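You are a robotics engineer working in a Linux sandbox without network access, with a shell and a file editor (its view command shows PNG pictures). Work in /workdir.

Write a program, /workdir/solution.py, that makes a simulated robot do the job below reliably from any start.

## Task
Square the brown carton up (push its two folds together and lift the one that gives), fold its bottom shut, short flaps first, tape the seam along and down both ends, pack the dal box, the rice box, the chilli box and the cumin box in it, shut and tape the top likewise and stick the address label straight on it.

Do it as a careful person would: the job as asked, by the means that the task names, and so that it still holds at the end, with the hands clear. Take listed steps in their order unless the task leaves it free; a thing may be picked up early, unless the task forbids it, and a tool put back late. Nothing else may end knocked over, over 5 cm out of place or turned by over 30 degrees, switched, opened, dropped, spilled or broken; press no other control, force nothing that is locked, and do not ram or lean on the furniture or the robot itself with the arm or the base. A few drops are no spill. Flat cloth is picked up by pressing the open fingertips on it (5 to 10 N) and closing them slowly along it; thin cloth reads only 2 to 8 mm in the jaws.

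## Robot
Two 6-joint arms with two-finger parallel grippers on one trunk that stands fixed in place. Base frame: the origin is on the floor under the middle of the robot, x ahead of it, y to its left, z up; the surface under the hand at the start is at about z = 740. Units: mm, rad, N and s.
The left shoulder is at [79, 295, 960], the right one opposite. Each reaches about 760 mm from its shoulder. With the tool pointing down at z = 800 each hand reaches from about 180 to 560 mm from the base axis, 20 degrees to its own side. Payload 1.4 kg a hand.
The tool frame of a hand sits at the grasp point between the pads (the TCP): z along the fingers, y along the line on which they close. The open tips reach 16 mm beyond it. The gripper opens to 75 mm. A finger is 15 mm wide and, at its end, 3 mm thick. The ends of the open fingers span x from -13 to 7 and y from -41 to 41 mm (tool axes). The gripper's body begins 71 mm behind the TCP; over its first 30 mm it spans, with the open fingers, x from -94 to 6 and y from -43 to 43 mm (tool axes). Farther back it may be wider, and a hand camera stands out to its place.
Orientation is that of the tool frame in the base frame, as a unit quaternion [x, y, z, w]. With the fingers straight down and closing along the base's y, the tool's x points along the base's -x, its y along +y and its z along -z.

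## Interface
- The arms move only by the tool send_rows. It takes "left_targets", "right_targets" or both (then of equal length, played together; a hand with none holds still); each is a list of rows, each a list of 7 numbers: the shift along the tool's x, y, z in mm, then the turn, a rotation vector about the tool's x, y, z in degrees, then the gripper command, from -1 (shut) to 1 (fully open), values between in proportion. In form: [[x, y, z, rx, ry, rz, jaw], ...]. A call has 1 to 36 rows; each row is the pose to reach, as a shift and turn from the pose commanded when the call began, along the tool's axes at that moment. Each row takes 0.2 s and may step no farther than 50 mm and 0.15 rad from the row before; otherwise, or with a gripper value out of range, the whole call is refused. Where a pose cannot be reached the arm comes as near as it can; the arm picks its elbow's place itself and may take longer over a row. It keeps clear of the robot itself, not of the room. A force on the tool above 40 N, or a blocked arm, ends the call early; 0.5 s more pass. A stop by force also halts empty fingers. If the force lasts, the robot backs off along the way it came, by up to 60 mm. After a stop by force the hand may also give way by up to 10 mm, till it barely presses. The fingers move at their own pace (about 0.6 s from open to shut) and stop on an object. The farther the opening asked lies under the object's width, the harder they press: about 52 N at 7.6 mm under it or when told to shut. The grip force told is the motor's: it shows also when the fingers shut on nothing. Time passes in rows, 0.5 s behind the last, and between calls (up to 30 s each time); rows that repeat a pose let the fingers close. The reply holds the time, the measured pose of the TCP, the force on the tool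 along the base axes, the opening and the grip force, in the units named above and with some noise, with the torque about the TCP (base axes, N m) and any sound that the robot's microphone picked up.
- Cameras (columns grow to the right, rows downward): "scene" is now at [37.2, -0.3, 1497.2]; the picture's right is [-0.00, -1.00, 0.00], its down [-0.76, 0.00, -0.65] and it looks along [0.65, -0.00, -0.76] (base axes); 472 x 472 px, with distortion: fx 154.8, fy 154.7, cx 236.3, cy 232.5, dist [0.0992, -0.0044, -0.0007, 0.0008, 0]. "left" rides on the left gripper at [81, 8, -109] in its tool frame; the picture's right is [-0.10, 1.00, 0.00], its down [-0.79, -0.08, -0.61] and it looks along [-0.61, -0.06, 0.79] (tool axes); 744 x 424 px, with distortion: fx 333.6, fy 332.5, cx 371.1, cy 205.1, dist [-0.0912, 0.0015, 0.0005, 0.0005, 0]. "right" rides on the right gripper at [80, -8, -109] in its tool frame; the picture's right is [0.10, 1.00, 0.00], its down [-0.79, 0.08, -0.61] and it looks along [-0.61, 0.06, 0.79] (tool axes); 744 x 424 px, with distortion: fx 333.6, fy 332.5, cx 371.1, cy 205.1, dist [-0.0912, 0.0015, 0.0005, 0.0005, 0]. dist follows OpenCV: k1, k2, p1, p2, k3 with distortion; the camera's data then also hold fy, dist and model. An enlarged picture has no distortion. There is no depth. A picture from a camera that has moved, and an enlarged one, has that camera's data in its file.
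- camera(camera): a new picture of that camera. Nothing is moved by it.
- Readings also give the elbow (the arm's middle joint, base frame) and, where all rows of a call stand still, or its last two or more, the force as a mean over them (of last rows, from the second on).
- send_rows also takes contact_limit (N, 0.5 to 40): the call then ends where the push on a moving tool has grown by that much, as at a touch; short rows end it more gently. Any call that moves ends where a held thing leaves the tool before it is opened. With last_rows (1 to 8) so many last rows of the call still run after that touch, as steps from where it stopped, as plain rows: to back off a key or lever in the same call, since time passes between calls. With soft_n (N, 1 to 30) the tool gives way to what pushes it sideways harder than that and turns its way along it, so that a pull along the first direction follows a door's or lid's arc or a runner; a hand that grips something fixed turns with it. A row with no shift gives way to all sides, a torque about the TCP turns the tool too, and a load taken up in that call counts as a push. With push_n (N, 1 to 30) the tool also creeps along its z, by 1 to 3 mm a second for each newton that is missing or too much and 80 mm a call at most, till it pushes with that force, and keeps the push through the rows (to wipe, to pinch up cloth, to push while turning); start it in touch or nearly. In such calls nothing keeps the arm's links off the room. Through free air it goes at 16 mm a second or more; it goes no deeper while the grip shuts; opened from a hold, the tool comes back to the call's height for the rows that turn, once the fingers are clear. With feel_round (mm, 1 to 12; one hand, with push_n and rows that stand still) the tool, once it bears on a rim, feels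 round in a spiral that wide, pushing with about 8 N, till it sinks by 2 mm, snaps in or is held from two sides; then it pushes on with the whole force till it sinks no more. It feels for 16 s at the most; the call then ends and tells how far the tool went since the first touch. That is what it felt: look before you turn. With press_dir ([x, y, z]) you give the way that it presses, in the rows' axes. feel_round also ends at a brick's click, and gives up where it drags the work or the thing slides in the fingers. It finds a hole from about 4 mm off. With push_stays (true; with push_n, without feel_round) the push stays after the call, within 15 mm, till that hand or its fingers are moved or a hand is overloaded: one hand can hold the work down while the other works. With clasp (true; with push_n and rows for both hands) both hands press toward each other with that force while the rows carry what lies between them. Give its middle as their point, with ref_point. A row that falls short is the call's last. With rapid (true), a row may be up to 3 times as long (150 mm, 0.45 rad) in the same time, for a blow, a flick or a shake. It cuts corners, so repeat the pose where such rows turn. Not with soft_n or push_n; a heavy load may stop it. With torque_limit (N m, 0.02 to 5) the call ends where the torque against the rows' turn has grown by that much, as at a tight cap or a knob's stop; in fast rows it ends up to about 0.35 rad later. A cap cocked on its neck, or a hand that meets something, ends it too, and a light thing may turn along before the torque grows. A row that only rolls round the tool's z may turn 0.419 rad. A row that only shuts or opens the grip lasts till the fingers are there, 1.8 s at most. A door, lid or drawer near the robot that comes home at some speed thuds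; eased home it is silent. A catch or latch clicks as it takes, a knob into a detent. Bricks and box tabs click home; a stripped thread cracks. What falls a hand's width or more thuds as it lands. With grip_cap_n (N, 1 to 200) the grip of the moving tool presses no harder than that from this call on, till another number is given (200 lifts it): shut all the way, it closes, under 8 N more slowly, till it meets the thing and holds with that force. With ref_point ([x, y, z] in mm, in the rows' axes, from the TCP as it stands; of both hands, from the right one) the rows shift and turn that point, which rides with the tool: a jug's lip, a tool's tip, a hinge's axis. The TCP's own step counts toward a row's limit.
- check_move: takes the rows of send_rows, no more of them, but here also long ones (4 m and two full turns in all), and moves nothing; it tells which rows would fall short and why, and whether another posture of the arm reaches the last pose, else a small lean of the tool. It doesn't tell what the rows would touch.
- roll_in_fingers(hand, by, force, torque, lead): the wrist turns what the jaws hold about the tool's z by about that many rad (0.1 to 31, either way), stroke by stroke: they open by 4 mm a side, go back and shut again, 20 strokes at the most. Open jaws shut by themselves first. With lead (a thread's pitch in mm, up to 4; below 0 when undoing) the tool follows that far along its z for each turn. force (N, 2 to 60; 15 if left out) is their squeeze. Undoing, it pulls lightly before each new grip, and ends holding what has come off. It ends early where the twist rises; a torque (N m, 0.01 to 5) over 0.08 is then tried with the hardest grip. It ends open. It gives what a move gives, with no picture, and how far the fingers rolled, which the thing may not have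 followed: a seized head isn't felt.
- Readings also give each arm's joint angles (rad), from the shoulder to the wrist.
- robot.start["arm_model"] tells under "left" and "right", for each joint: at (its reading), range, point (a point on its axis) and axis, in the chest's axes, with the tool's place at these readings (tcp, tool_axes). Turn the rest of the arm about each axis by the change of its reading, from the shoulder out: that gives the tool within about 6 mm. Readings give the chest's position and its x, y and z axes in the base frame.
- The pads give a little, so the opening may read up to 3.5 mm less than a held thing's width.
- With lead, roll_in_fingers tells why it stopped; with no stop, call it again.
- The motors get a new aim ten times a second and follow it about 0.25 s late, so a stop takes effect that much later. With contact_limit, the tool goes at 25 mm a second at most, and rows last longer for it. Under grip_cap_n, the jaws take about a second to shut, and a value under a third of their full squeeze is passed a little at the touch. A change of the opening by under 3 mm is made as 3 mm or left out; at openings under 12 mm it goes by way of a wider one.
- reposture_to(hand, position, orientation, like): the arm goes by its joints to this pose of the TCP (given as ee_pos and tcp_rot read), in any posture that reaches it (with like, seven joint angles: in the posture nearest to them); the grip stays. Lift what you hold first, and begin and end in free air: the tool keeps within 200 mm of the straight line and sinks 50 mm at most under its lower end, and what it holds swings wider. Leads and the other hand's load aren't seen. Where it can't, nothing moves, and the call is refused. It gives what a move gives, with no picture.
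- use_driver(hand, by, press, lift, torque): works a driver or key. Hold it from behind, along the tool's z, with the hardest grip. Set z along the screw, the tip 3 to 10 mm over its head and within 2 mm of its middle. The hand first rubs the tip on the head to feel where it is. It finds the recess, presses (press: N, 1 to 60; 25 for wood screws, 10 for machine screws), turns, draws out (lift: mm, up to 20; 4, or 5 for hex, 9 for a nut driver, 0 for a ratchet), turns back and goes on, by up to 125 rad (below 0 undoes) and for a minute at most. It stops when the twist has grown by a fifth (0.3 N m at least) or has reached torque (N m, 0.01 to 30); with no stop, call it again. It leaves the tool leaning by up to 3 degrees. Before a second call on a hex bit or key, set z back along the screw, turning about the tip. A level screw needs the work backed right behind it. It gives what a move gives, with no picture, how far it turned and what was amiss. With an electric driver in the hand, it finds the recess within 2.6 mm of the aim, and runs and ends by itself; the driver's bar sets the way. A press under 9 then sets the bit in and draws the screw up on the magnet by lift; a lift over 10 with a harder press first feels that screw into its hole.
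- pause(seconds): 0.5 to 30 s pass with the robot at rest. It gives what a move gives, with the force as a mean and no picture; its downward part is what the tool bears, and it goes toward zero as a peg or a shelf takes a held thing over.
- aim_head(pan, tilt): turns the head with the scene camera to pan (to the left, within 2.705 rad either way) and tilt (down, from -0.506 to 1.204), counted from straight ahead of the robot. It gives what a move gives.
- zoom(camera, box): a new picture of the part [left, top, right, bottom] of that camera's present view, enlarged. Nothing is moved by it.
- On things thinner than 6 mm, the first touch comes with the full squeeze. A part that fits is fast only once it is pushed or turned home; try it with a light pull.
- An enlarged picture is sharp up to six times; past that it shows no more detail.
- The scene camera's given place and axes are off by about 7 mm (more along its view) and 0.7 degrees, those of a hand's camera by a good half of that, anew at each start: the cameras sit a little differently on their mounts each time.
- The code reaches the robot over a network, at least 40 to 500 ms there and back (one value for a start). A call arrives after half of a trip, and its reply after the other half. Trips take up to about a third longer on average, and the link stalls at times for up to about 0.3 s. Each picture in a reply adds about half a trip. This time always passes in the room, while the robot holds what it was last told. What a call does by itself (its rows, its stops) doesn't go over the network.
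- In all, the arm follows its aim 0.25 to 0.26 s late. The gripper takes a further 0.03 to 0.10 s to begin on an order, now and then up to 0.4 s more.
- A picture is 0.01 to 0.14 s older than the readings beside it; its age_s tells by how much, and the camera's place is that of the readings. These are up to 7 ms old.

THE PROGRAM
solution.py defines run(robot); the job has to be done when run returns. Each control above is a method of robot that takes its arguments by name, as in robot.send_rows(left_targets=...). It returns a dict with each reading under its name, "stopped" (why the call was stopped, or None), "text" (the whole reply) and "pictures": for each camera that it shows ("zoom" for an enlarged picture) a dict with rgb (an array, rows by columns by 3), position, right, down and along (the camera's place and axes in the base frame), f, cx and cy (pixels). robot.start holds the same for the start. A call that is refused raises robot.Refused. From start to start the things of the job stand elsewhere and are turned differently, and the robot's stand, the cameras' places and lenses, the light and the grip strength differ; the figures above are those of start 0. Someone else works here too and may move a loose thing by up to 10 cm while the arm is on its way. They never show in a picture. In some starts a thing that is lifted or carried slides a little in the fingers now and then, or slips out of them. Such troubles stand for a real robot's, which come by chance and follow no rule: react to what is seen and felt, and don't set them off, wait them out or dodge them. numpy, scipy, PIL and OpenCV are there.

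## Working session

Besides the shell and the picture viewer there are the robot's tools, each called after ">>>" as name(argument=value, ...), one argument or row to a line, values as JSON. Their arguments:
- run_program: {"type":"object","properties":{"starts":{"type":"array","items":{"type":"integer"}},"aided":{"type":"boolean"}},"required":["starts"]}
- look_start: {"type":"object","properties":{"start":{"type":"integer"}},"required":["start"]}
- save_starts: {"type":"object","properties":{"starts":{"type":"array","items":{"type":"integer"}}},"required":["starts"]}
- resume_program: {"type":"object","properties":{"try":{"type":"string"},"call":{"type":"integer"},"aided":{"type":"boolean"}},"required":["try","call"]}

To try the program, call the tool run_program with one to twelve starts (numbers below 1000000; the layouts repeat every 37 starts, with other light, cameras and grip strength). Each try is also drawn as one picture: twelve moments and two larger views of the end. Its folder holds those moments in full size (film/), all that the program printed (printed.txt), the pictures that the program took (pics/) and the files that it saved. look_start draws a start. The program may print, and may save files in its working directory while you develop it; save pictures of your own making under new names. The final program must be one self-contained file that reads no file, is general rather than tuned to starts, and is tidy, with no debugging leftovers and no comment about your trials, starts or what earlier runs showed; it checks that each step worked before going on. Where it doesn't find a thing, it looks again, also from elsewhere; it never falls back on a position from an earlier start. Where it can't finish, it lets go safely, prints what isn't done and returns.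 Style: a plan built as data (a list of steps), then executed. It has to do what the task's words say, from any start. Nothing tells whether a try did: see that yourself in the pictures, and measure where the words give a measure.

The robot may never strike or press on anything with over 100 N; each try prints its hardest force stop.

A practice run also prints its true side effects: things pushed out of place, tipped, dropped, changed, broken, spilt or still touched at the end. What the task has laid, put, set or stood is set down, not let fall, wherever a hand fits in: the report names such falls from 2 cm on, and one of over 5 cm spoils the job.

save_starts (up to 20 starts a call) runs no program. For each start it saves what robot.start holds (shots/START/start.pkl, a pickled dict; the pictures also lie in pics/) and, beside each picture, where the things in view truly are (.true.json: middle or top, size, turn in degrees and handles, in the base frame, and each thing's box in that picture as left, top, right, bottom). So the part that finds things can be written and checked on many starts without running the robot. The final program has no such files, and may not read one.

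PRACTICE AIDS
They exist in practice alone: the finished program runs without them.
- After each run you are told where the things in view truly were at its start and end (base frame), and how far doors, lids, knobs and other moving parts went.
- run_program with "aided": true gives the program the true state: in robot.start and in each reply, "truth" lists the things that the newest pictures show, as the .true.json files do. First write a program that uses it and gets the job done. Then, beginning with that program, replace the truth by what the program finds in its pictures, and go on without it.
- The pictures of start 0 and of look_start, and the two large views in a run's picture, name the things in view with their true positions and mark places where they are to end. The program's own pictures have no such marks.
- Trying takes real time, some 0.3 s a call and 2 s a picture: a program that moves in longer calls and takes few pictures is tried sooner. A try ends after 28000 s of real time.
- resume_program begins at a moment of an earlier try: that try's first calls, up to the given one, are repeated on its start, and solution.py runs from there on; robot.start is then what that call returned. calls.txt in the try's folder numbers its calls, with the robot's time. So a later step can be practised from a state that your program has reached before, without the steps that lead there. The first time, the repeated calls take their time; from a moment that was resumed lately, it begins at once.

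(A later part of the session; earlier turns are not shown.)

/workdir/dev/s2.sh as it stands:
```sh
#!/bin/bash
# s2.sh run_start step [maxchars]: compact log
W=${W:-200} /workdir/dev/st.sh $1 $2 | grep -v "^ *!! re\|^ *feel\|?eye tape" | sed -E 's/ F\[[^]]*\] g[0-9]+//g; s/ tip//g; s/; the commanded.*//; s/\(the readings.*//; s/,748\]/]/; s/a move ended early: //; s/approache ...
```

```bash
cd /workdir && sed -n 1,480p src/e_job.py
```

```text
# ---------------------------------------------------------------- the steps

LOADED = 60  # by how much the hands work nearer the heavy end of the packed carton
BRIDGE_OUT = (-8, 22, 0), (0, 5, 0), (15, 0, 0), (50, 0, 20), (75, 0, 70), (80, 0, 230)  # lift, force and way back
TAPE_DOWN = {'bottom': 48, 'top': 80}  # at the top, the strip on an end meets the one from the bottom


class Roller:
    """Leads the roller of the held gun to places (s, t, z) of the carton, whatever the soft arm lags or misreads."""

    def __init__(self, rig, c, face):
        self.rig, self.c, self.face = rig, c, face
        self.lag, self.error = np.zeros(3), -ROLLER_SAG * Z

    def at(self, where, push=np.zeros(3)):
        return rolling(self.c, self.face, *(where + self.lag - self.error), push @ [self.c.e, self.c.f, Z])

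    def fly(self, *stops):
        self.rig.move(*map(self.at, stops), step=30, hold=1)

    def roll(self, *where, along=0, across=0, down=0):
        """Goes there, pushing one way. Returns by how much it has missed the place."""
        push = np.array([along, across, -down])
        self.lag = self.lag * (push == 0)
        for attempt in range(3):
            self.rig.move(self.at(where, push), step=7, hold=1)
            p, R = self.rig.pose('right')
            roller = p + R @ ROLLER[self.face]
            miss = np.array([*self.c.local(roller), roller[2]]) + self.error - where
            if np.abs(miss[push == 0]).max() < 4.5 or attempt == 2:
                return miss
            self.lag = self.lag - np.clip(miss, -15, 15) * (push == 0)

    def feel(self, axis, *where, **push):
        """Touches a face of the carton, which shows where the roller truly is along that axis."""
        for attempt in range(5):
            miss = self.roll(*where, **push)[axis]
            self.error[axis] -= np.clip(miss, -30, 30)
            log('   feel', axis, round(miss))
            if abs(miss) < 6:
                return
        if abs(miss) > 25:
            raise Trouble('the roller does not meet the carton where it should')


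class Job:
    def __init__(self, robot):
        self.rig = Rig(robot)
        self.eyes = Eyes(self.rig)
        self.boxes = {}
        self.carton = self.joints = self.spot = self.flat_spot = self.bridge = None
        self.gun = self.gun_home = self.gun_park = self.label = None
        self.creased = None  # the side whose near long flap was last folded right down
        self.heavy_end = 1  # the side of the carton on which the heavy boxes are
        self.loads, self.pressed = {}, False  # how to set down what a hand carries; whether the left one keeps the flaps shut

    def look(self, shape):
        found = self.eyes.carton(self.carton, shape)
        self.carton, self.joints = found.place, found.joints
        return self.carton

    def follow(self, shape):
        self.carton = self.eyes.follow(self.carton, shape)
        return self.carton

    def strayed(self, leeway=1):
        return self.carton.distance(self.spot) > 50 * leeway or abs(self.carton.yaw - self.spot.yaw) > 13 * leeway

    def free_hand(self, hand):
        rig = self.rig
        self.loads.pop(hand, None)
        rig.jaws(hand, 70)
        p, R = rig.pose(hand)
        rig.move({hand: eased(hand, p + max(30, (990 if self.carton.distance(Place(*p)) < 150 else 900) - p[2]) * Z, R)})
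        rig.rest(hand)

    def back_off(self):
        """Sets down what the hands carry and takes them out of the way."""
        rig = self.rig
        self.bridge, self.pressed = None, False
        for hand in ('right', 'left'):
            p, R = rig.pose(hand)
            if hand in self.loads and rig.gap(hand) > 10:
                rig.move({hand: eased(hand, p + max(80, 1020 - p[2]) * Z, R)}, step=20)
                self.loads[hand]()
            elif self.carton and np.linalg.norm(p - REST[hand].p) > 30:
                rig.move({hand: eased(hand, p - 35 * R[:, 2] + 25 * Z, R)}, step=15)
                self.free_hand(hand)

    # -- making room

    def survey(self):
        rig, eyes = self.rig, self.eyes
        rig.move({h: eased(h, rig.pose(h)[0] + 40 * Z, rig.pose(h)[1]) for h in HANDS})
        rig.rest()
        eyes.calibrate()
        self.look('lying')
        self.gun = self.gun_home = eyes.gun(None)
        self.label = eyes.label(None)
        self.boxes = {name: eyes.box(name, None)[0] for name in BOXES}
        self.choose_spots()

    def choose_spots(self):
        """Where the carton is squared up and worked on, and where the gun lies meanwhile."""
        edges, fixed, feeder = self.eyes.edges, self.eyes.fixed, Room(covered(self.label, FEEDER_SHAPE))
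        spots = [Place(60 + r * cos(a), r * sin(a), 87 + a) for a in range(-10, 21, 2) for r in range(340, 431, 10)]
        self.spot = spot = min(spots, key=lambda c: (
            5 * edges.lack(c, POINT, 125) + 5 * fixed.lack(c, POINT, 195) + edges.lack(c.moved(440), POINT, 20) / 2
            + 3 * feeder.lack(c, WORK_ZONE, 20) + 2 * abs(c.yaw - 94) + abs(np.hypot(c.x - 60, c.y) - 390) / 2))
        flats = [spot.moved(25 + s, t, turn) for s in range(-40, 101, 20) for t in range(-40, 41, 10) for turn in (-15, -10, -5, 0)]
        gun = Room(covered(self.gun, GUN_SHAPE))
        self.flat_spot = flat = min(flats, key=lambda c: (
            5 * edges.lack(c, patch(-300, 130, 0, 0), 90) + 5 * fixed.lack(c, FLAT_SHAPE, 25) + gun.lack(c, PRISING_ZONE, 10) / 2
            + 5 * feeder.lack(c, PRISING_ZONE, 15) + 5 * feeder.lack(c, FLAT_SHAPE, 20)
            + c.distance(spot.moved(25)) / 2 + abs(c.yaw - spot.yaw)))
        work = Room(covered(spot, WORK_ZONE))
        parks = [Place(x, y, bearing([x - 60, y + 300]) + a)
                 for x in range(300, 521, 20) for y in range(-600, -299, 20) for a in (-100, -90, -80, -72, 72, 80, 90, 100)]
        self.gun_park = min(parks, key=lambda g: (
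            5 * edges.lack(g, GUN_SHAPE, 5) + 5 * fixed.lack(g, GUN_SHAPE, 25) + work.lack(g, GUN_SHAPE, 0)
            + 5 * feeder.lack(g, GUN_SHAPE, 45) + abs(np.hypot(g.x - 60, g.y + 300) - 360) / 3))

    def clear_boxes(self):
        sweep = [covered(self.carton.toward(self.flat_spot, k), FLAT_SHAPE) for k in (0, 0.5, 1)]
        zone = Room(np.any(sweep + [covered(self.spot, WORK_ZONE), covered(self.flat_spot, PRISING_ZONE)], 0))
        for name in sorted(BOXES, key=lambda n: zone.lack(self.boxes[n], POINT, 500)):
            for attempt in range(4):
                if not zone.lack(self.boxes[name], box_shape(name), 0):
                    break
                try:
                    self.move_box(name, self.free_place(name, zone))
                    break
                except Slipped:
                    self.lost(name)
                    self.find_box(name)

    def free_place(self, name, zone):
        """A place for the box outside the zone, which leaves the way to the boxes that lie far off open."""
        shape = box_shape(name)
        shoulder = Place(*arm_base('left'))
        taken = [covered(p.toward(shoulder._replace(yaw=p.yaw), part), box_shape(n))
                 for n, p in self.boxes.items() if n != name for part in {0, 0.14 * (p.distance(shoulder) > 570)}]
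        others = Room(np.any([self.eyes.edges.free < 0] + taken, 0))
        places = [Place(x, y, yaw) for x in range(240, 741, 20) for y in range(100, 681, 20) for yaw in (0, 45, 90, 135)]
        cost = lambda p: (9 * self.eyes.fixed.lack(p, shape, 40) + 9 * others.lack(p, shape, 28) + 9 * zone.lack(p, shape, 12)
                          + self.eyes.edges.lack(p, POINT, 125) / 2 + max(0, abs(np.hypot(p.x - 60, p.y - 300) - 370) - 100) / 2
                          + 4 * max(0, np.hypot(p.x - 60, p.y - 300) - 590) + p.distance(self.boxes[name]) / 20)
        handy = lambda p, grips: min(awkward(p, Box(name, *BOXES[name]), grip) for grip in grips)
        return min(sorted(places, key=cost)[:120], key=lambda p: cost(p) + 3 * handy(p, CARRYING_GRIPS) + min(handy(p, packing_grips(name)), 40))

    # -- the boxes

    def drag(self, hand, top, way, force):
        """Draws a thing along with a fingertip on its top. One that stands on end falls over."""
        rig = self.rig
        rig.swing(pressing(hand, top + 110 * Z), pressing(hand, top + 25 * Z))
        rig.move(pressing(hand, top), pressing(hand, top, force), step=8, hold=1)
        rig.move(*[pressing(hand, top + k * way, force) for k in (0.3, 0.6, 1)], step=12, hold=2)
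        rig.move(pressing(hand, top + way), pressing(hand, top + way + 110 * Z), step=20)
        rig.rest(hand)

    def lost(self, name):
        self.eyes.fallen.add(name)
        self.free_hand('left')

    def find_box(self, name):
        for attempt in range(3):
            at, box = self.eyes.box(name, self.boxes[name])
            self.boxes[name] = at
            if box.height < box.length:
                return at, box
            way = np.sign(self.eyes.edges.lack(at.moved(-90), POINT, 200) - self.eyes.edges.lack(at.moved(90), POINT, 200) + 0.1)
            self.drag('left', at.at(5 * way, 0, TABLE + box.height), 80 * way * at.e, 3.5)
        raise Trouble('could not lay the %s box down' % name)

    def take_box(self, name, grips, handicap):
        """Takes the box by the handiest of the grips. Returns the box as it lies and that grip."""
        rig, tried = self.rig, []
        for attempt in range(5):
            at, box = self.find_box(name)
            grip = min(grips, key=lambda g: awkward(at, box, g) + handicap(box, g) + 10 * tried.count(g))
            tried.append(grip)
            rig.swing(on_box(at, box, grip, 130, 75), on_box(at, box, grip, 15, back=45), hold=3)
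            seen, near = self.eyes.box_below(name, at)
            if seen and seen.distance(at) < 35 and abs(seen.yaw - at.yaw) < 20 and near.height < near.length:
                self.boxes[name] = seen
                rig.move(on_box(seen, near, grip, back=45), on_box(seen, near, grip), step=15, hold=2)
                rig.jaws('left', 0, hold=5, grip_cap_n=SQUEEZE[name])
                if BOXES[name][1] - 8 < rig.gap('left') < 70:
                    self.loads['left'] = lambda: self.set_box(near, grip, seen)
                    return near, grip
                rig.jaws('left', 75)
                rig.move(on_box(seen, near, grip, back=45))
            rig.move(on_box(at, box, grip, 130))
            rig.rest('left')
        raise Trouble('could not take the %s box' % name)

    def carry(self, *stops, **options):
        self.rig.move(*stops, **options)
        if self.rig.gap('left') < 25:
            raise Slipped('the box is not in the fingers')

    def set_box(self, box, grip, to):
        rig = self.rig
        rig.swing(on_box(to, box, grip, 100), on_box(to, box, grip, 25))
        self.carry(on_box(to, box, grip), step=10, hold=1)
        rig.jaws('left', 75)
        del self.loads['left']
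        rig.move(on_box(to, box, grip, back=45), on_box(to, box, grip, 130))
        self.boxes[box.name] = to
        rig.rest('left')

    def move_box(self, name, to):
        way = lambda box, grip: min((awkward(p, box, grip), p) for p in (to, to.moved(turn=180)))
        box, grip = self.take_box(name, CARRYING_GRIPS, lambda box, grip: way(box, grip)[0])
        self.carry(on_box(self.boxes[name], box, grip, 100), step=25)
        self.set_box(box, grip, way(box, grip)[1])

    def pack(self, name):
        """Brings the box where it can be gripped for its slot, puts it in and sees that it is there."""
        grips, moves = packing_grips(name), 0
        for attempt in range(7):
            c = self.centre('open', FACE['top'] - 35)
            at, box = self.find_box(name)
            try:
                if moves < 2 and min(awkward(at, box, g) for g in grips) > 14:
                    self.move_box(name, self.free_place(name, Room(covered(c, patch(-240, 240, -190, 190)))))
                    moves += 1
                    continue
                packed = self.put_in(*self.take_box(name, grips, lambda box, grip: 0))
            except Slipped:
                self.lost(name)
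                packed = self.eyes.packed(name, c)
            self.rig.rest('left')
            if packed:
                del self.boxes[name]
                return
        raise Trouble('the %s box is not in the carton' % name)

    def put_in(self, box, grip):
        """The hand is wider than the box, so it goes down between the flaps before it goes aside to the box's row.

        Tells whether the box went in; if it meets something at every place tried, it is set back on the table."""
        rig, at = self.rig, self.boxes[box.name]
        beside = lambda lift: on_box(self.carton.moved(265), box, grip._replace(turn=0), lift)
        self.carry(on_box(at, box, grip, 50), on_box(at, box, grip, 120), step=25)
        rig.swing(beside(125), beside(255))
        c, width = self.look('open'), rig.gap('left')
        over = lambda *how: over_slot(c, box, *how)
        rig.swing(over(250, 0.3, 0.65), over(200, 0.3, 0.65), hold=1)
        self.carry(over(160, 0.3, 0.65), over(110, 0.6, 0.95), step=15)
        for across, along in ((0.9, 1), (0.55, 0.9), (1.3, 1), (0.9, 1.15)):
            rig.move(over(95, across, along), over(42, across, along), step=12, hold=2)
            grep(self, 'half')
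            if rig.lag('left')[2] > -13:
                break
            rig.move(over(95, across, along), step=15)
        else:
            rig.move(over(160, 0.3, 0.65), over(250, 0.3, 0.65), step=20)
            rig.swing(beside(255), beside(125))
            self.set_box(box, grip, at)
            return False
        across = max(across, 1.15)
        self.carry(over(25, across), over(0, across), step=8, hold=2)
        grep(self, 'in')
        rig.jaws('left', min(75, width + 11))
        del self.loads['left']
        rig.move(over(40, across), over(70, across), over(130, 0.5, 0.75), over(200, 0.3, 0.65), step=20)
        return True

    # -- the gun

    def find_gun(self):
        """A gun that has landed far off or by the feeder is drawn in. One on its edge is laid flat."""
        for attempt in range(6):
            self.gun = gun = self.eyes.gun(self.gun)
            edge, feeder = self.eyes.gun_edge, Room(covered(self.label, FEEDER_SHAPE))
            if gun.distance(Place(*arm_base('right'))) > 555 or feeder.lack(gun, POINT, 60) or edge and attempt == 2:
                top = gun.at(97, 0, 856 - 8 * edge) if edge else gun.at(105, -15 * self.eyes.gun_face, 797)
                self.drag('right', top, 150 * unit(self.gun_park.at(z=top[2]) - top), 5 if edge else 12)
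            elif edge:
                self.tip_gun(42 * edge)
            else:
                return gun
        raise Trouble('could not lay the tape gun flat and within reach')

    def tip_gun(self, angle):
        """Takes the end of the handle and leans the gun over: so that its hub comes up, if the wrist allows that."""
        rig = self.rig
        on = lambda taping, *how, **more: on_gun(self.gun.moved(-55 if taping else -30), taping, *how, **more)
        ways = {(way, lean): min(margin(on(way)), margin(on(way, 15, lean=lean))) for way in (True, False) for lean in (angle, -angle)}
        taping, angle = max(ways, key=lambda way: (way[1] == angle and ways[way] > 4, ways[way]))
        rig.swing(on(taping, 170, gap=75), on(taping, 50))
        rig.move(on(taping), step=15, hold=2)
        rig.jaws('right', 0, grip_cap_n=200)
        rig.move(on(taping, 15, lean=angle), turn=5, hold=1)
        rig.jaws('right', 75)
        rig.move(on(taping, 70, lean=angle / 2), on(taping, 170), step=20)
        rig.rest('right')

    def take_gun(self, taping):
        rig, eyes = self.rig, self.eyes
        over = lambda lift, *how, **more: on_gun(self.gun, taping, lift + eyes.gun_rise, *how, **more)
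        for attempt in range(3):
            rig.swing(over(170, gap=70), over(120), hold=3)
            self.gun = eyes.gun_below(self.gun, 12) or self.gun
            rig.move(over(70), step=25, hold=3)
            seen = eyes.gun_below(self.gun, 4)
            if seen:
                short_of_plate = (12 + 6 * attempt) * (eyes.gun_face < 0 and not taping)
                self.gun = seen.moved(-short_of_plate)
                rig.move(over(45), over(0), step=15, hold=2)
                rig.jaws('right', 0, grip_cap_n=200)
                if 15 < rig.gap('right') < 32:
                    self.loads['right'] = lambda: self.lay_gun(self.gun_park, taping)
                    rig.move(over(40, True), step=15)
                    return
                rig.jaws('right', 70)
            rig.move(over(130))
            rig.rest('right')
            self.find_gun()
        raise Trouble('could not take the tape gun')

    def lay_gun(self, place, taping):
        self.rig.swing(on_gun(place, taping, 100, True), on_gun(place, taping, 30, True))
        self.gun = place
        self.rig.move(on_gun(place, taping, 0, True), on_gun(place, taping), step=10, hold=1)
        self.free_hand('right')

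    def bring_gun(self, place, within=30):
        """Has the gun lie at the place, by way of its parking place if one grip can't do it."""
        aim, to = place, None
        for attempt in range(6):
            gun = self.find_gun()
            miss = wrap(np.array(gun) - place)
            if gun.distance(place) < min(30, within + 4 * attempt) and abs(miss[2]) < 9:
                return
            if to == aim and gun.distance(place) < 60 and abs(miss[2]) < 20:
                aim = Place(*(aim - miss))
            taping, to = max(((taping, to) for to in (aim, self.gun_park) for taping in (False, True)),
                             key=lambda way: min(margin(on_gun(gun, way[0])), margin(on_gun(way[1], way[0])), 2))
            try:
                self.take_gun(taping)
                self.rig.move(on_gun(self.gun, taping, 100, True), step=25)
                self.lay_gun(to, taping)
            except Slipped:
                self.free_hand('right')
                to = None
        raise Trouble('could not put the tape gun in its place')

    def park_gun(self):
        self.bring_gun(self.gun_park)

    def return_gun(self):
        """A gun that has come to lie on its other face has its roll on the other side of the handle."""
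        self.find_gun()
        self.bring_gun(self.gun_home.moved(t=-18 * (self.eyes.gun_face < 0)), 16)

    # -- squaring up

    def place_flat(self):
        """Drags the flat carton with a fingertip on each end."""
        rig, to = self.rig, self.flat_spot
        if Room(covered(self.find_gun(), GUN_SHAPE)).lack(to, PRISING_ZONE, 0):
            self.park_gun()
        on = lambda at, z, force=0, moving=False: {
            h: pressing(h, at.at(s, 0, z), force, moving * (to.at(s) - c.at(s)))[h] for h, s in (('left', 60), ('right', -230))}
        for attempt in range(3):
            c = self.look('lying')
            if c.distance(to) < 18 and abs(c.yaw - to.yaw) < 4:
                return
            rig.swing(on(c, 880), on(c, 775))
            rig.move(on(c, 753), on(c, 753, 6), step=8, hold=1)
            rig.move(*[on(c.toward(to, k), 753, 6, True) for k in (0.1, 0.4, 0.7, 1)], step=12, hold=2)
            grep(self, 'dragged')
            rig.move(on(to, 765), on(to, 880), step=25)
            self.carton = to
            rig.rest()

    def prise(self, higher, hardest, out):
        """Pushes the folds together and lifts the right one. Tells whether it gave."""
        rig, c = self.rig, self.carton
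        level = lambda z: prising(c, 0, dict.fromkeys(HANDS, z), out=out)
        span = lambda: np.linalg.norm(rig.tip('left') - rig.tip('right'))
        rig.swing(level(880), level(770))
        rig.move(level(736), step=12, hold=2)
        floor = {h: rig.tip(h)[2] for h in HANDS}
        floor['right'] += higher
        at = lambda angle: prising(c, angle, floor, np.interp(angle, [9, 15, 32, 42, 60, 90], [hardest, hardest - 3, 13, 6, 2, 1]))
        rig.move(prising(c, 2, floor, 0, 15), prising(c, 2, floor, 3), prising(c, 2, floor, 10), step=6, hold=1)
        flat = span()
        rig.move(*map(at, range(2, 33, 3)), step=12, hold=2)
        grep(self, 'p32 %.0f' % (flat - span()))
        if np.linalg.norm(rig.lag('right')) < 10 or span() > flat - 9 and self.joints[0] < 12:
            rig.move(*map(at, range(29, 4, -6)), prising(c, 5, floor), prising(c, 5, floor, 0, 30), level(880), step=15)
            return False
        rig.move(*map(at, range(35, 102, 3)), hold=1)
        return True

    def overbend(self):
        """Takes the walls well past the upright, so that they spring back to it."""
        rig, c = self.rig, self.carton
        rig.move({'left': touch('left', c.at(170, 0, 770), leaning(c, -50))}, {'left': touch('left', c.at(260, 0, 900), leaning(c, -40))})
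        rig.move(*[overbending(c, a, force=np.interp(a, [101, 120], [0, 4])) for a in range(104, 135, 3)])
        rig.pause(14)
        grep(self, 'bent')
        rig.move(*[overbending(c, a, 190) for a in range(135, 80, -5)], overbending(c, 80, 230))

    def square_up(self):
        for how in ((0, 20, 17), (-2, 24, 28), (2, 24, 17), (0, 28, 36), (-4, 24, 17), (4, 24, 28)):
            self.look('lying')
            grep(self, 'raised %.0f' % self.joints[0])
            if self.joints[0] > 68:
                return
            self.place_flat()
            if self.prise(*how):
                self.overbend()
            self.rig.rest()
        raise Trouble('the folds did not give')

    # -- moving the carton

    def slide(self, z, line, to):
        """Takes the carton between two fingertips and slides it to another place. Standing on its flaps, it is lifted a little."""
        rig, c = self.rig, self.carton
        packed, lift, turn = len(BOXES) - len(self.boxes), 12 * (z > 860), to.yaw - c.yaw
        force, way = 4 + 1.1 * packed, to.at() - c.at()
        friction = dict(twist=0.6 * packed * np.clip(turn / 8, -1, 1), drag=0.55 * packed * way / max(np.linalg.norm(way), 25))
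        on = lambda place, *how, **more: squeezing(place, line + place.yaw - c.yaw, *how, **more)
        tips = lambda: np.array([*(rig.tip('left') + rig.tip('right'))[:2] / 2, bearing(rig.tip('left') - rig.tip('right'))])
        rig.move(on(c, z, 0, 25))
        rig.move(on(c, z), on(c, z, force), step=8, hold=1)
        wanted, aim = tips() + to - np.array(c), to
        rig.move(*[on(c.toward(to, k), z + lift, force, **friction) for k in np.linspace(0, 1, 3 + int(abs(turn) / 7))], step=15, hold=2)
        for attempt in range(3):
            lag = wrap(wanted - tips())
            grep(self, 'lag %s' % lag.round())
            if np.all(np.abs(lag) < [6, 6, 2]):
                break
            aim = Place(*(to + np.clip(aim + lag - to, -25, 25)))
            rig.move(on(aim, z + lift, force, **friction), step=10, hold=2)
        rig.move(on(to, z, force), on(to, z), on(to, z, 0, 25), step=10)
        self.carton = to
        return line + turn

    def shove(self, z, by):
        """Pushes the carton away, in line with the middle of its load."""
        rig, packed = self.rig, len(BOXES) - len(self.boxes)
        c = self.carton.moved(30 * (packed > 0) * self.heavy_end)
        rig.swing(shoving(c, 970, off=30))
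        rig.move(shoving(c, z, off=25), step=25)
        rig.move(shoving(c, z), shoving(c.moved(t=by), z, 1 + 1.2 * packed), step=8, hold=2)
        grep(self, 'shoved')
        rig.move(shoving(c, z, off=15), shoving(c, 970, off=30), step=25)
        self.carton = self.carton.moved(t=by)
        rig.rest('left')

    def centre(self, shape, z):
        """Brings the carton back to its spot if it has strayed. The whole hands hold it best, where they can reach its ends."""
        c, aim = self.look(shape), self.spot
        for attempt in range(4):
            along, across = self.spot.local(c.at())
            height, roll = (855, 8) if shape == 'bottom' else (814, 175)
            in_line = shape != 'lying' and abs(along) < 70 and abs(c.yaw - self.spot.yaw) < 22
            if c.distance(self.spot) < 28 and abs(c.yaw - self.spot.yaw) < 6 and -22 < across:
                break
            if in_line and attempt < 3 and min(margin(clasping(c, height + up, roll, out=out)) for up, out in ((0, 0), (70, 60))) > 3:
                self.roll_over(10, (height, height + 8, height), roll, roll)
            elif in_line and across < -22:
                self.shove(850 if shape == 'bottom' else 810, -across)
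            else:
                self.rig.swing(squeezing(c, c.yaw, z + 70, out=70))
                line = self.slide(z, c.yaw, aim)
                self.rig.move(squeezing(aim, line, z + 70, out=70))
                self.rig.rest()
                aim = aim.moved(turn=np.clip(self.spot.yaw - self.look(shape).yaw, -12, 12))
            c = self.look(shape)
        return c
```

```bash
cd /workdir && sed -n 480,934p src/e_job.py; cat src/z_run.py
```

```text
        return c

    def turn_round(self, side):
        rig, z = self.rig, FACE[side] - 35
        line = self.look(side).yaw
        rig.swing(squeezing(self.carton, line, z + 60, out=70))
        for yaw, normal in ((135, 0), (225, 90), (180 + self.spot.yaw, 180)):
            c = self.look(side)
            rig.move(*[squeezing(c, a, z, out=30) for a in np.linspace(line, c.yaw - normal, 10)])
            line = self.slide(z, c.yaw - normal, self.spot._replace(yaw=yaw))
        self.carton, self.heavy_end = self.spot, self.heavy_end * (1 if side == 'bottom' else -1)
        rig.move(squeezing(self.carton, line, z + 60, out=70))
        rig.rest()

    def roll_over(self, force, heights, first, last, loose=False):
        """Takes the carton between both hands, rolls it about its long axis and sets it down on its spot.

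        A loose carton tends to shear one way as it rolls, which the hands make up for."""
        rig, c, spot = self.rig, self.carton, self.spot
        low, high, end = heights
        hold = lambda at, z, roll, *how, **more: clasping(at, z, roll, *how, loose=loose, skew=loose * (first - roll) / 18, **more)
        rig.swing(hold(c, low + 70, first, out=60))
        rig.move(hold(c, low, first, out=25))
        rig.move(hold(c, low, first), hold(c, low, first, force), step=8, hold=1)
        grep(self, 'clasped')
        if abs(np.linalg.norm(rig.tip('left') - rig.tip('right')) - 2 * END) > 45:
            raise Trouble('the hands have missed the ends of the carton')
        rig.move(hold(spot, high, first, force), step=10, hold=1)
        rig.move(*[hold(spot, high, a, force) for a in range(first, last + 1, 5)], hold=1)
        grep(self, 'rolled')
        rig.move(hold(spot, end - 5, last, force, weight=0), step=8, hold=1)
        grep(self, 'down')
        rig.move(hold(spot, end, last), hold(spot, end, last, out=25), step=8)
        rig.move(hold(spot, end + 90, max(8, last - 25), out=70))
        self.carton = spot
        rig.rest()

    def stand_up(self):
        self.centre('lying', 829)
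        self.roll_over(8, (829, 920, 877), 25, 115, loose=True)

    def true_up(self):
        """Takes the standing carton between the hands again if it is off its spot or askew, short of where they would slip."""
        for attempt in range(2):
            c = self.look('stand')
            grep(self, 'shear %.0f' % self.joints[4])
            if not 12 < abs(self.joints[4]) < 17.5 and c.distance(self.spot) < 35 and abs(c.yaw - self.spot.yaw) < 12:
                return
            self.roll_over(8, (877, 890, 877), 115, 115, loose=True)
        self.look('stand')

    def flip(self):
        """Rolls the carton over till its taped seam is out of sight, and straightens a flap that has bent under it."""
        bent = False
        for attempt in range(4):
            if self.eyes.seam_in_front(self.look('bottom')):
                self.carton = self.carton.moved(t=-40)
                self.roll_over(10, (829, 920, 877), 95, 185)
            elif len(self.eyes.bare_seam(self.carton, 'bottom')) > 70:
                if bent:
                    self.centre('open', FACE['top'] - 35)
                    self.spread_long(FACE['top'], 20)
                return
            self.centre('bottom', 855)
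            bent = self.joints[5] > 8
            self.roll_over(10, (855, 908, 814), 8, 188)
        raise Trouble('the carton did not turn over')

    # -- the flaps

    def spread_long(self, z, angle, inside=-45):
        """Bends the long flaps outward; they bar the way of the short ones if they lean in."""
        rig, c = self.rig, self.carton
        rig.swing(spreading(c, z + 120, inside, 110), spreading(c, z + 80, inside))
        rig.move(spreading(c, z, inside), spreading(c, z, -20), step=15)
        rig.move(*[spreading(c, z, a, force=4) for a in (0, angle / 2, angle)], step=10, hold=10)
        grep(self, 'spread')
        rig.move(spreading(c, z, -10), spreading(c, z + 70, -20), spreading(c, z + 100, -20, 110), step=25)
        rig.rest()

    def fold_short(self, side):
        """At the bottom the flaps are overbent and stay. At the top the boxes are in the way of that, so a hand keeps them down."""
        rig, z = self.rig, FACE[side]
        most, t = (160, 0) if side == 'bottom' else (105, -20)
        on = lambda *how, **more: on_short_flaps(self.carton, *how, t=t, **more)
        fold = lambda first, last: rig.move(*[on(z, a, force=min(a / 5, 4)) for a in range(first, last + 1, 5)], step=15, hold=1)
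        off = lambda *hands: rig.move(*[on(z, a, 10, hands=hands) for a in range(most - 10, 39, -10)], on(z + 20, 20, 70, hands=hands), step=20)
        for attempt in range(4):
            self.true_up() if side == 'bottom' else self.centre('top ajar', z - 40)
            rig.swing(on(z + 30, 0, 70), on(z, 0, 25))
            fold(0, 40)
            grep(self, 'span %.0f' % np.linalg.norm(rig.tip('left') - rig.tip('right')))
            if np.linalg.norm(rig.tip('left') - rig.tip('right')) < 215:
                break
            rig.move(on(z, 0, 25), on(z + 30, 0, 70), step=20)
            self.spread_long(z, 20 + 8 * attempt)
        else:
            raise Trouble('the short flaps did not fold')
        fold(45, most)
        rig.pause(12)
        grep(self, 'short')
        if side == 'bottom':
            resisted = all(np.linalg.norm(rig.lag(h)) > 8 for h in HANDS)
            off(*HANDS)
            rig.rest()
            if not resisted:
                raise Trouble('a short flap has slipped from under the fingers')
        else:
            off('right')
            self.lay_bridge(z)
            off('left')

    def lay_bridge(self, z):
        """The right hand takes its short flap down again and slides on, over the one that the left hand holds."""
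        rig = self.rig
        for aside in (0, -15):
            c = self.carton.moved(t=aside)
            rig.swing(bridging(c, z, 80, back=230), bridging(c, z, 80, back=110), bridging(c, z, 75, back=65))
            rig.move(bridging(c, z, 14, 2.5, 65), step=8, hold=1)
            grep(self, 'between')
            if rig.tip('right')[2] < z + 45:
                break
            rig.move(bridging(c, z, 75, back=65), bridging(c, z, 80, back=110), step=15)
        else:
            raise Trouble('the hand does not get between the long flaps')
        rig.move(bridging(c, z, 20, 2.5), step=8, hold=2)
        grep(self, 'slid')
        self.bridge = c = c.moved(*np.clip(BRIDGE_TIP - c.local(rig.tip('right')) + [0, 4], 0, [15, 12]))
        rig.move(bridging(c, z, 20, 2.5), bridging(c, z, -5, 8), bridging(c, z, -8, 22), step=8, hold=1, contact_limit=30)
        grep(self, 'bridge')

    def fold_over_bridge(self, z):
        """Folds the near long flap till it keeps the short ones down, and lifts the bridge out. Tells whether the flap gave way.

        The flap is left time to set, since the carton slides under a firm push once the bridge has gone."""
        rig, c = self.rig, self.follow('top')
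        near = lambda *how, s=0: on_near_flap(c.moved(LOADED + s), z, *how)
        push = lambda angle: np.interp(angle, [0, 12], [0, 9])

        def fold(first, last):
            rig.move(*[{**near(a, np.interp(a, [5, 25], [lever, 70]), push(a)), **bridging(self.bridge, z, -8, 22, brace=push(a) / 3)}
                       for a in range(first, last + 1, 5)], step=12, hold=2)
            grep(self, 'near %d' % last)
            if abs(self.follow('top').yaw - c.yaw) > 10:
                raise Trouble('the carton has turned under the hand')
            return c.local(rig.tip('left'))[1] - c.local(self.carton.at(LOADED - 28))[1]

        rig.swing(near(0, 135, 0, 60, s=140))
        for lever in (61, 49):
            rig.move(near(0, 125, 0, 50, s=40), near(0, lever, 0, 12))
            upright = fold(0, 10)
            if rig.lag('left') @ c.f > 7:
                break
        if upright + 14 > fold(15, 60):
            rig.move(near(0, 64, 0, 12), near(0, 125, 0, 50, s=40), step=20)
            rig.move(*[bridging(self.bridge, z, *way) for way in BRIDGE_OUT], step=15)
            rig.rest()
            return False
        rig.pause(14)
        rig.move(*[{**near(40, 70, 2), **bridging(self.bridge, z, *way)} for way in BRIDGE_OUT], step=12)
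        grep(self, 'drawn')
        if self.follow('top').distance(c) > 35:
            raise Trouble('the hand has dragged the carton along')
        return True

    def trap_short(self, z):
        """Has the near long flap of the top keep the short ones down, with the left hand on it."""
        for attempt in range(3):
            if not self.bridge:
                self.centre('top ajar', z - 40)
                self.spread_long(z, 25, -58)
                self.fold_short('top')
            gave, self.bridge = self.fold_over_bridge(z), None
            if gave:
                return
        raise Trouble('the short flaps bar the long one')

    def fold_long(self, side):
        """Creases the near long flap, while the right hand backs the carton up, and then shuts both."""
        rig, z = self.rig, FACE[side]
        first, along = (40, LOADED) if side == 'top' else (0, 0)
        if self.creased == side:
            return self.hold_down(side, True)
        if side == 'top':
            self.trap_short(z)
        else:
            c = self.look('bottom ajar')
            rig.swing(on_near_flap(c.moved(80), z, 0, 125, off=50), on_near_flap(c, z, 0, 64, off=12))
        c = self.reach_behind(z, along)
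        rig.move(*[{**on_near_flap(c, z, a, *crease(a)), **on_far_flap(c, z, 0, 43, backing(a))} for a in range(first, 96, 5)], step=12, hold=15)
        grep(self, 'long')
        reached = rig.tip('left')
        rig.move(*[{**on_near_flap(c, z, a, lever, off=off), **on_far_flap(c, z, 0, 43, off=22)}
                   for a, lever, off in ((80, 56, 5), (45, 56, 12), (0, 20, 25))], step=20)
        if self.follow(side).local(reached)[1] < -76 or reached[2] > z + 35:
            raise Trouble('the near long flap did not fold')
        self.creased = side
        self.shut_long(side, -30)

    def reach_behind(self, z, along):
        """The right fingers go behind the far long flap, that far along it."""
        far = lambda s, lever, off: on_far_flap(self.carton.moved(s), z, 0, lever, off=off)
        self.rig.swing(far(-160, 85, 25), far(-120, 45, 25))
        self.rig.move(far(-60, 45, 24), far(along - 10, 45, 22), far(along, 45, 8), step=25, hold=1)
        return self.carton.moved(along)

    def shut_long(self, side, along, again=False):
        """The right hand folds the far long flap, while the left backs the carton up and then holds both flaps down."""
        rig, z, c = self.rig, FACE[side], self.follow(side).moved(along)
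        rig.move(*[{**on_near_flap(c, z, 0, -16, off=near), **on_far_flap(c, z, 0, 45, off=far)} for near, far in ((25, 22), (15, 8))], step=20)
        rig.move(*[{**on_near_flap(c, z, 0, -16, backing(a, again)), **on_far_flap(c, z, a, *crease(a, again))}
                   for a in range(0, 96, 5)], step=12, hold=15)
        grep(self, 'far')
        rig.move(on_near_flap(c, z, 0, -10, off=25), on_near_flap(c.moved(60), z, 0, 80, off=50))
        self.follow(side)
        if self.strayed(1.3) or rig.tip('right')[2] > z + 25 + 25 * again:
            rig.move(on_far_flap(c, z, 70, 56, off=20), on_far_flap(c.moved(-120), z, 70, 56, off=50), step=20)
            rig.rest()
            raise Trouble('the far long flap did not fold as it should')
        self.press_flaps(z, 1)
        rig.move(on_far_flap(c, z, 90, 56, off=10), on_far_flap(c.moved(-120), z, 80, 56, off=50))
        rig.rest('right')
        grep(self, 'shut', True)

    def press_flaps(self, z, ajar):
        """The left fingers come down on both long flaps and stay there. A near flap that is ajar would push them aside."""
        rig, c = self.rig, self.carton
        down = ((50, 0, -12, 0), (40, 3, -9, 2.5), (20, 5, 0, 2.5), (0, 8, 4, 1), (0, 14, 0, 0), (0, 22, 0, 0))
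        for attempt in range(3):
            rig.swing(holding(c, z + 120, 0, s=110, t=-12 * ajar), holding(c, z + 72, 0, t=-12 * ajar))
            rig.move(*[holding(c, z + lift, force, t=t * ajar, away=away * ajar) for lift, force, t, away in down], step=8, hold=1)
            grep(self, 'held')
            miss = self.carton.local(rig.tip('left'))[1]
            if abs(miss) < 20 and -14 < rig.tip('left')[2] - z < 24:
                self.pressed = True
                return
            rig.move(holding(c, z, 0, t=miss), holding(c, z + 72, 0, t=miss), step=12)
            c = c.moved(t=-miss / 3)
        raise Trouble('the long flaps are not down')

    # -- taping

    def hold_down(self, side, loose=False):
        """Has the carton on its spot with the left hand on its long flaps, which are loose till the first tape is on."""
        rig, z = self.rig, FACE[side]
        c = self.centre(side, z - 35)
        if loose:
            rig.swing(on_near_flap(c.moved(80), z, 0, 125, off=50), on_near_flap(c, z, 0, 20, off=25))
            self.reach_behind(z, -35)
            self.shut_long(side, -35, min(self.joints[:2]) > 25)
        else:
            self.press_flaps(z, 0)

    def let_go(self, side):
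        if self.pressed:
            self.rig.move(holding(self.carton, FACE[side] + 10, 0), holding(self.carton, FACE[side] + 80, 0, s=130), step=20)
            self.rig.rest('left')
        self.pressed = False

    def tape(self, side, up_to):
        """Tapes the right end and the seam from there up to that point, which the left hand holds down till it is seen."""
        self.look(side)
        for attempt in range(5):
            if not self.pressed or self.strayed() or abs(self.carton.local(self.rig.tip('left'))[1]) > 24 or min(self.joints[:2]) < 35:
                self.let_go(side)
                self.hold_down(side, up_to == 0)
            self.park_gun()
            try:
                self.take_gun(True)
                self.roll_tape(side)
                self.lay_gun(self.gun_park, True)
            except Slipped:
                self.free_hand('right')
            bare = self.eyes.bare_seam(self.look(side), side)
            grep(self, 'bare %s' % bare[[0, -1]] if np.any(bare < up_to) else 'taped')
            if not np.any(bare < up_to) and self.eyes.taped_end(self.carton, side) >= TAPE_DOWN[side]:
                self.let_go(side)
                self.park_gun()
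                return
        raise Trouble('the tape did not stick')

    def check_seam(self, side):
        """Looks at the whole seam with the hands away, and tapes again where it is bare."""
        for attempt in range(3):
            bare = self.eyes.bare_seam(self.look(side), side)
            grep(self, 'seam %s' % bare)
            if len(bare) < 2:
                return
            if bare[0] > 0:
                self.turn_round(side)
            self.hold_down(side)
            self.tape(side, 0)
        raise Trouble('the seam is not taped all along')

    def roll_tape(self, side):
        """Feels where the roller is, and rolls it the way that it pays the tape out, which depends on how the gun lay."""
        rig, top = self.rig, FACE[side]
        gun = Roller(rig, self.look(side), self.eyes.gun_face)
        end, far, crest = -END - ROLLER_RADIUS, HALF + ROLLER_SIDE, top + ROLLER_RADIUS
        hold = lambda *force: rig.move(holding(gun.c, top, *force))
        rig.move({**on_gun(self.gun, True, 190, True), **holding(gun.c, top, 22)}, step=30)
        rig.swing(gun.at((-230, 0, top + 70)))
        gun.fly((-45, 0, top + 70), (-45, 0, crest + 15))
        gun.feel(2, -45, 0, crest, down=2.5)
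        grep(self, 'touch')
        gun.fly((-45, 0, top + 45), (-25, far + 30, top + 45), (-25, far + 30, top - 30))
        gun.feel(1, -25, far, top - 30, across=-3)
        grep(self, 'side')
        gun.fly((-25, far + 25, top - 28), (-25, far + 25, top + 50), (-80, 30, top + 50), (end - 35, 0, top + 45))
        gun.fly((end - 30, 0, top - 30))
        hold(22, 2)
        gun.feel(0, end, 0, top - 30, along=4.5)
        grep(self, 'feel')

        def along_wall(first, last):
            """The tape is heard as it comes off the roll; if it isn't, the roller runs beside the seam."""
            for aside in (13, -26, 13):
                rig.heard = ''
                gun.roll(end, 0, first, along=5)
                grep(self, 'wall')
                gun.roll(end, 0, last, along=5)
                grep(self, 'wall')
                if 'rip' in rig.heard:
                    break
                gun.error[1] += aside
                gun.fly((end - 20, 0, last), (end - 20, 0, first))

        def land(s, onward=0):
            """Sets the roller on the seam, and again farther in if it has gone down past the edge or sticks at the flaps' ends."""
            for attempt in range(4):
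                gun.roll(s, 0, crest + 14)
                lag = gun.lag
                if any(gun.roll(s, 0, crest, down=force)[2] < -15 for force in (3.5, 7.5)):
                    gun.fly((end - 15, 0, top - 10), (end - 15, 0, crest + 25))
                elif onward and gun.roll(s + onward, 0, crest, down=7.5)[0] < -onward / 2:
                    grep(self, 'stuck')
                    gun.lag = lag
                    gun.fly((s - 3, 0, crest + 18))
                else:
                    grep(self, 'top')
                    return
                gun.error[0] -= 8
            raise Trouble('the roller does not run on the seam')

        if gun.face > 0:
            along_wall(top - 58, top - 4)
            gun.roll(end - 3, 0, crest + 16)
            hold(16)
            land(-118, 22)
            gun.roll(14, 0, crest, down=7.5)
            grep(self, 'mid')
            gun.fly((10, 0, top + 25), (0, 0, top + 110))
        else:
            gun.fly((end - 20, 0, top - 30), (end - 20, 0, top + 45), (14, 0, top + 45))
            land(14)
            gun.roll(-118, 0, crest, down=7.5)
            grep(self, 'mid')
            gun.fly((-118, 0, top + 30), (end - 40, 0, top + 30))
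            gun.roll(end - 30, 0, top - 22)
            along_wall(top - 18, top - 62)
            gun.fly((end - 15, 0, top - 55), (end - 90, 0, top - 20))
        gun.fly((-230, 0, top + 70))

    # -- the label

    def take_label(self, to):
        """Feels how high the label lies, takes it by its end, short of the feeder's bar, and brings it over its place.

        Returns where the hand has to think that place is."""
        rig, top, aim = self.rig, FACE['top'], to
        self.label = label = self.eyes.label(self.label)
        rig.swing(on_label(label, -110, 890, 0), on_label(label, -10, 860))
        rig.move(on_label(label, -10, LABEL_TOP + 5), on_label(label, -10, LABEL_TOP + 5, force=4), step=6, hold=2)
        grep(self, 'dispenser')
        z = np.clip(rig.tip('right')[2] - 7, LABEL_TOP - 20, LABEL_TOP + 25)
        rig.move(on_label(label, -10, z + 35), on_label(label, -90, z + 35), on_label(label, -90, z + 5, 44), step=20, hold=1)
        for s in (-38, -45, -52):
            rig.move(on_label(label, s, z), step=12, hold=2)
            rig.jaws('right', 0)
            grep(self, 'pinched')
            if rig.gap('right') < 2.5:
                break
            rig.jaws('right', 44)
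        else:
            raise Trouble('the fingers keep catching the label feeder')
        rig.move(on_label(label, s - 15, z + 18), on_label(label, s - 35, z + 78), step=8)
        rig.move(on_label(label, -80, top + 110))
        rig.swing(on_label(aim, -27, top + 105, dip=32))
        for attempt in range(4):
            rig.move(on_label(aim, -27, top + 105, dip=32), on_label(aim, -27, top + 40, dip=32), step=10, hold=2)
            seen = self.eyes.held_label(to)
            grep(self, 'label %s' % (seen and np.r_[to.local(seen.at()), seen.yaw - to.yaw].round(1)))
            if seen is None:
                return None
            aside, turn = to.local(seen.at())[1], seen.yaw - to.yaw
            if abs(aside) < 5 and abs(turn) < 2 or attempt == 3:
                return aim
            rig.move(on_label(aim, -27, top + 105, dip=32), step=15)
            aim = aim.moved(0, -np.clip(aside, -25, 25), -np.clip(turn, -12, 12))

    def stick_label(self):
        """Lays the label on the near flap, pins it with a fingertip while the fingers come off it, and presses it all over."""
        rig, top = self.rig, FACE['top']
        to = self.centre('top', top - 35).moved(t=-42)
        for attempt in range(3):
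            try:
                aim = self.take_label(to)
                if aim:
                    break
            except Slipped:
                pass
            self.free_hand('right')
        else:
            raise Trouble('could not take the label')
        rig.move(on_label(aim, -27, top + 4, dip=32), step=8, hold=2)
        rig.swing(pressing('left', to.at(60, 0, top + 70)), pressing('left', to.at(25, 0, top + 15)))
        rig.move(pressing('left', to.at(25, 0, top), 5), step=8, hold=2)
        rig.jaws('right', 12)
        rig.move(on_label(aim, -70, top + 10, dip=32), step=8)
        rig.move(on_label(aim, -130, top + 90, dip=32))
        rig.rest('right')
        for s in (40, 14, -14, -40):
            rig.move(*[pressing('left', to.at(s, t, top + z), force) for t in (-22, 22) for z, force in ((12, 0), (0, 6), (0, 6), (12, 0))], step=20)
        rig.move(pressing('left', to.at(60, 0, top + 70)))
        rig.rest('left')
        c = self.look('top')
        stuck = self.eyes.stuck_label(c)
        grep(self, 'stuck %s %s' % (stuck and c.local(stuck.at()).round(), stuck and round(stuck.yaw - c.yaw, 1)))
        if not stuck or abs(stuck.yaw - c.yaw) > 6:
            raise Trouble('the label does not lie straight on the top')


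# ---------------------------------------------------------------- the plan

def shut(side):
    return [('fold the short flaps of the ' + side, Job.fold_short, side),
            ('fold the long flaps of the ' + side, Job.fold_long, side),
            ('tape one end and half the seam of the ' + side, Job.tape, side, 0),
            ('turn the carton round', Job.turn_round, side),
            ('hold the flaps of the %s down' % side, Job.hold_down, side),
            ('tape the other end and half of the ' + side, Job.tape, side, 20),
            ('see that the seam of the %s is taped all along' % side, Job.check_seam, side)]


PLAN = [('find the things', Job.survey),
        ('make room', Job.clear_boxes),
        ('square the carton up', Job.square_up),
        ('lay the tape gun ready', Job.park_gun),
        ('stand the carton bottom up', Job.stand_up),
        *shut('bottom'),
        ('turn the carton over', Job.flip),
        *[('pack the %s box' % name, Job.pack, name) for name in BOXES],
        *shut('top'),
        ('stick the label on', Job.stick_label),
        ('put the tape gun back', Job.return_gun)]


def work(job, step, arguments):
    """Does a step, and begins it again with free hands if it goes wrong. Tells whether it is done."""
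    for attempt in range(3):
        try:
            if attempt:
                job.back_off()
            step(job, *arguments)
            return True
        except Exception as trouble:
            print('Trouble:', trouble)
    return False


def run(robot):
    job = Job(robot)
    for k, (what, step, *arguments) in enumerate(PLAN):
        if not work(job, step, arguments):
            work(job, Job.back_off, [])
            print('Not done:', '; '.join(left[0] for left in PLAN[k:]))
            return
    print('The carton is packed, taped and labelled.')
```

```bash
cd /workdir && ls runs | tail -15; dev/s2.sh 124_start135 16 3500; grep -n "SQUEEZE\|CARRYING_GRIPS\|def packing_grips" -A3 src/d_poses.py | head -60
```

```text
124_start123
124_start131
124_start135
124_start136
124_start137
124_start138
124_start139
124_start140
124_start142
124_start143
124_start144
124_start147
125_start30
126_start124
126_start131
== 16 pack the cumin box call 375 t=940; ?eye cumin box None hand (85, 45, 60) [672 382 92] err [3 7 6]; ?eye cumin box None hand (85, 45, 60) [664 385 97] err [6 -1 7];>> Trouble: the cumin box is not in the carton; moved cumin box [664 385 97] [600 396 -32];half t=1319 l[392 -43 824] e[-3 4 -1] i:([430,8],90);in t=1321 l[386 -44 789] e[1 3 6] i:([430,8],90);

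167:SQUEEZE = {'dal': 27, 'rice': 27, 'chilli': 14, 'cumin': 14}
168-Grip = namedtuple('Grip', 'turn shift lean')
169-SLOTS = {'dal': (62, 39, -20, 15), 'rice': (62, -39, -20, 15), 'chilli': (-73, 40, 26, -22), 'cumin': (-73, -40, 26, -22)}
170-
--
172:CARRYING_GRIPS = [Grip(turn, 0, lean) for lean in (0, 12, 24, -14) for turn in (0, 180)]
173-
174-
175:def packing_grips(name):
176-    return [Grip(turn, *SLOTS[name][2:]) for turn in (0, 180)]
177-
178-
```

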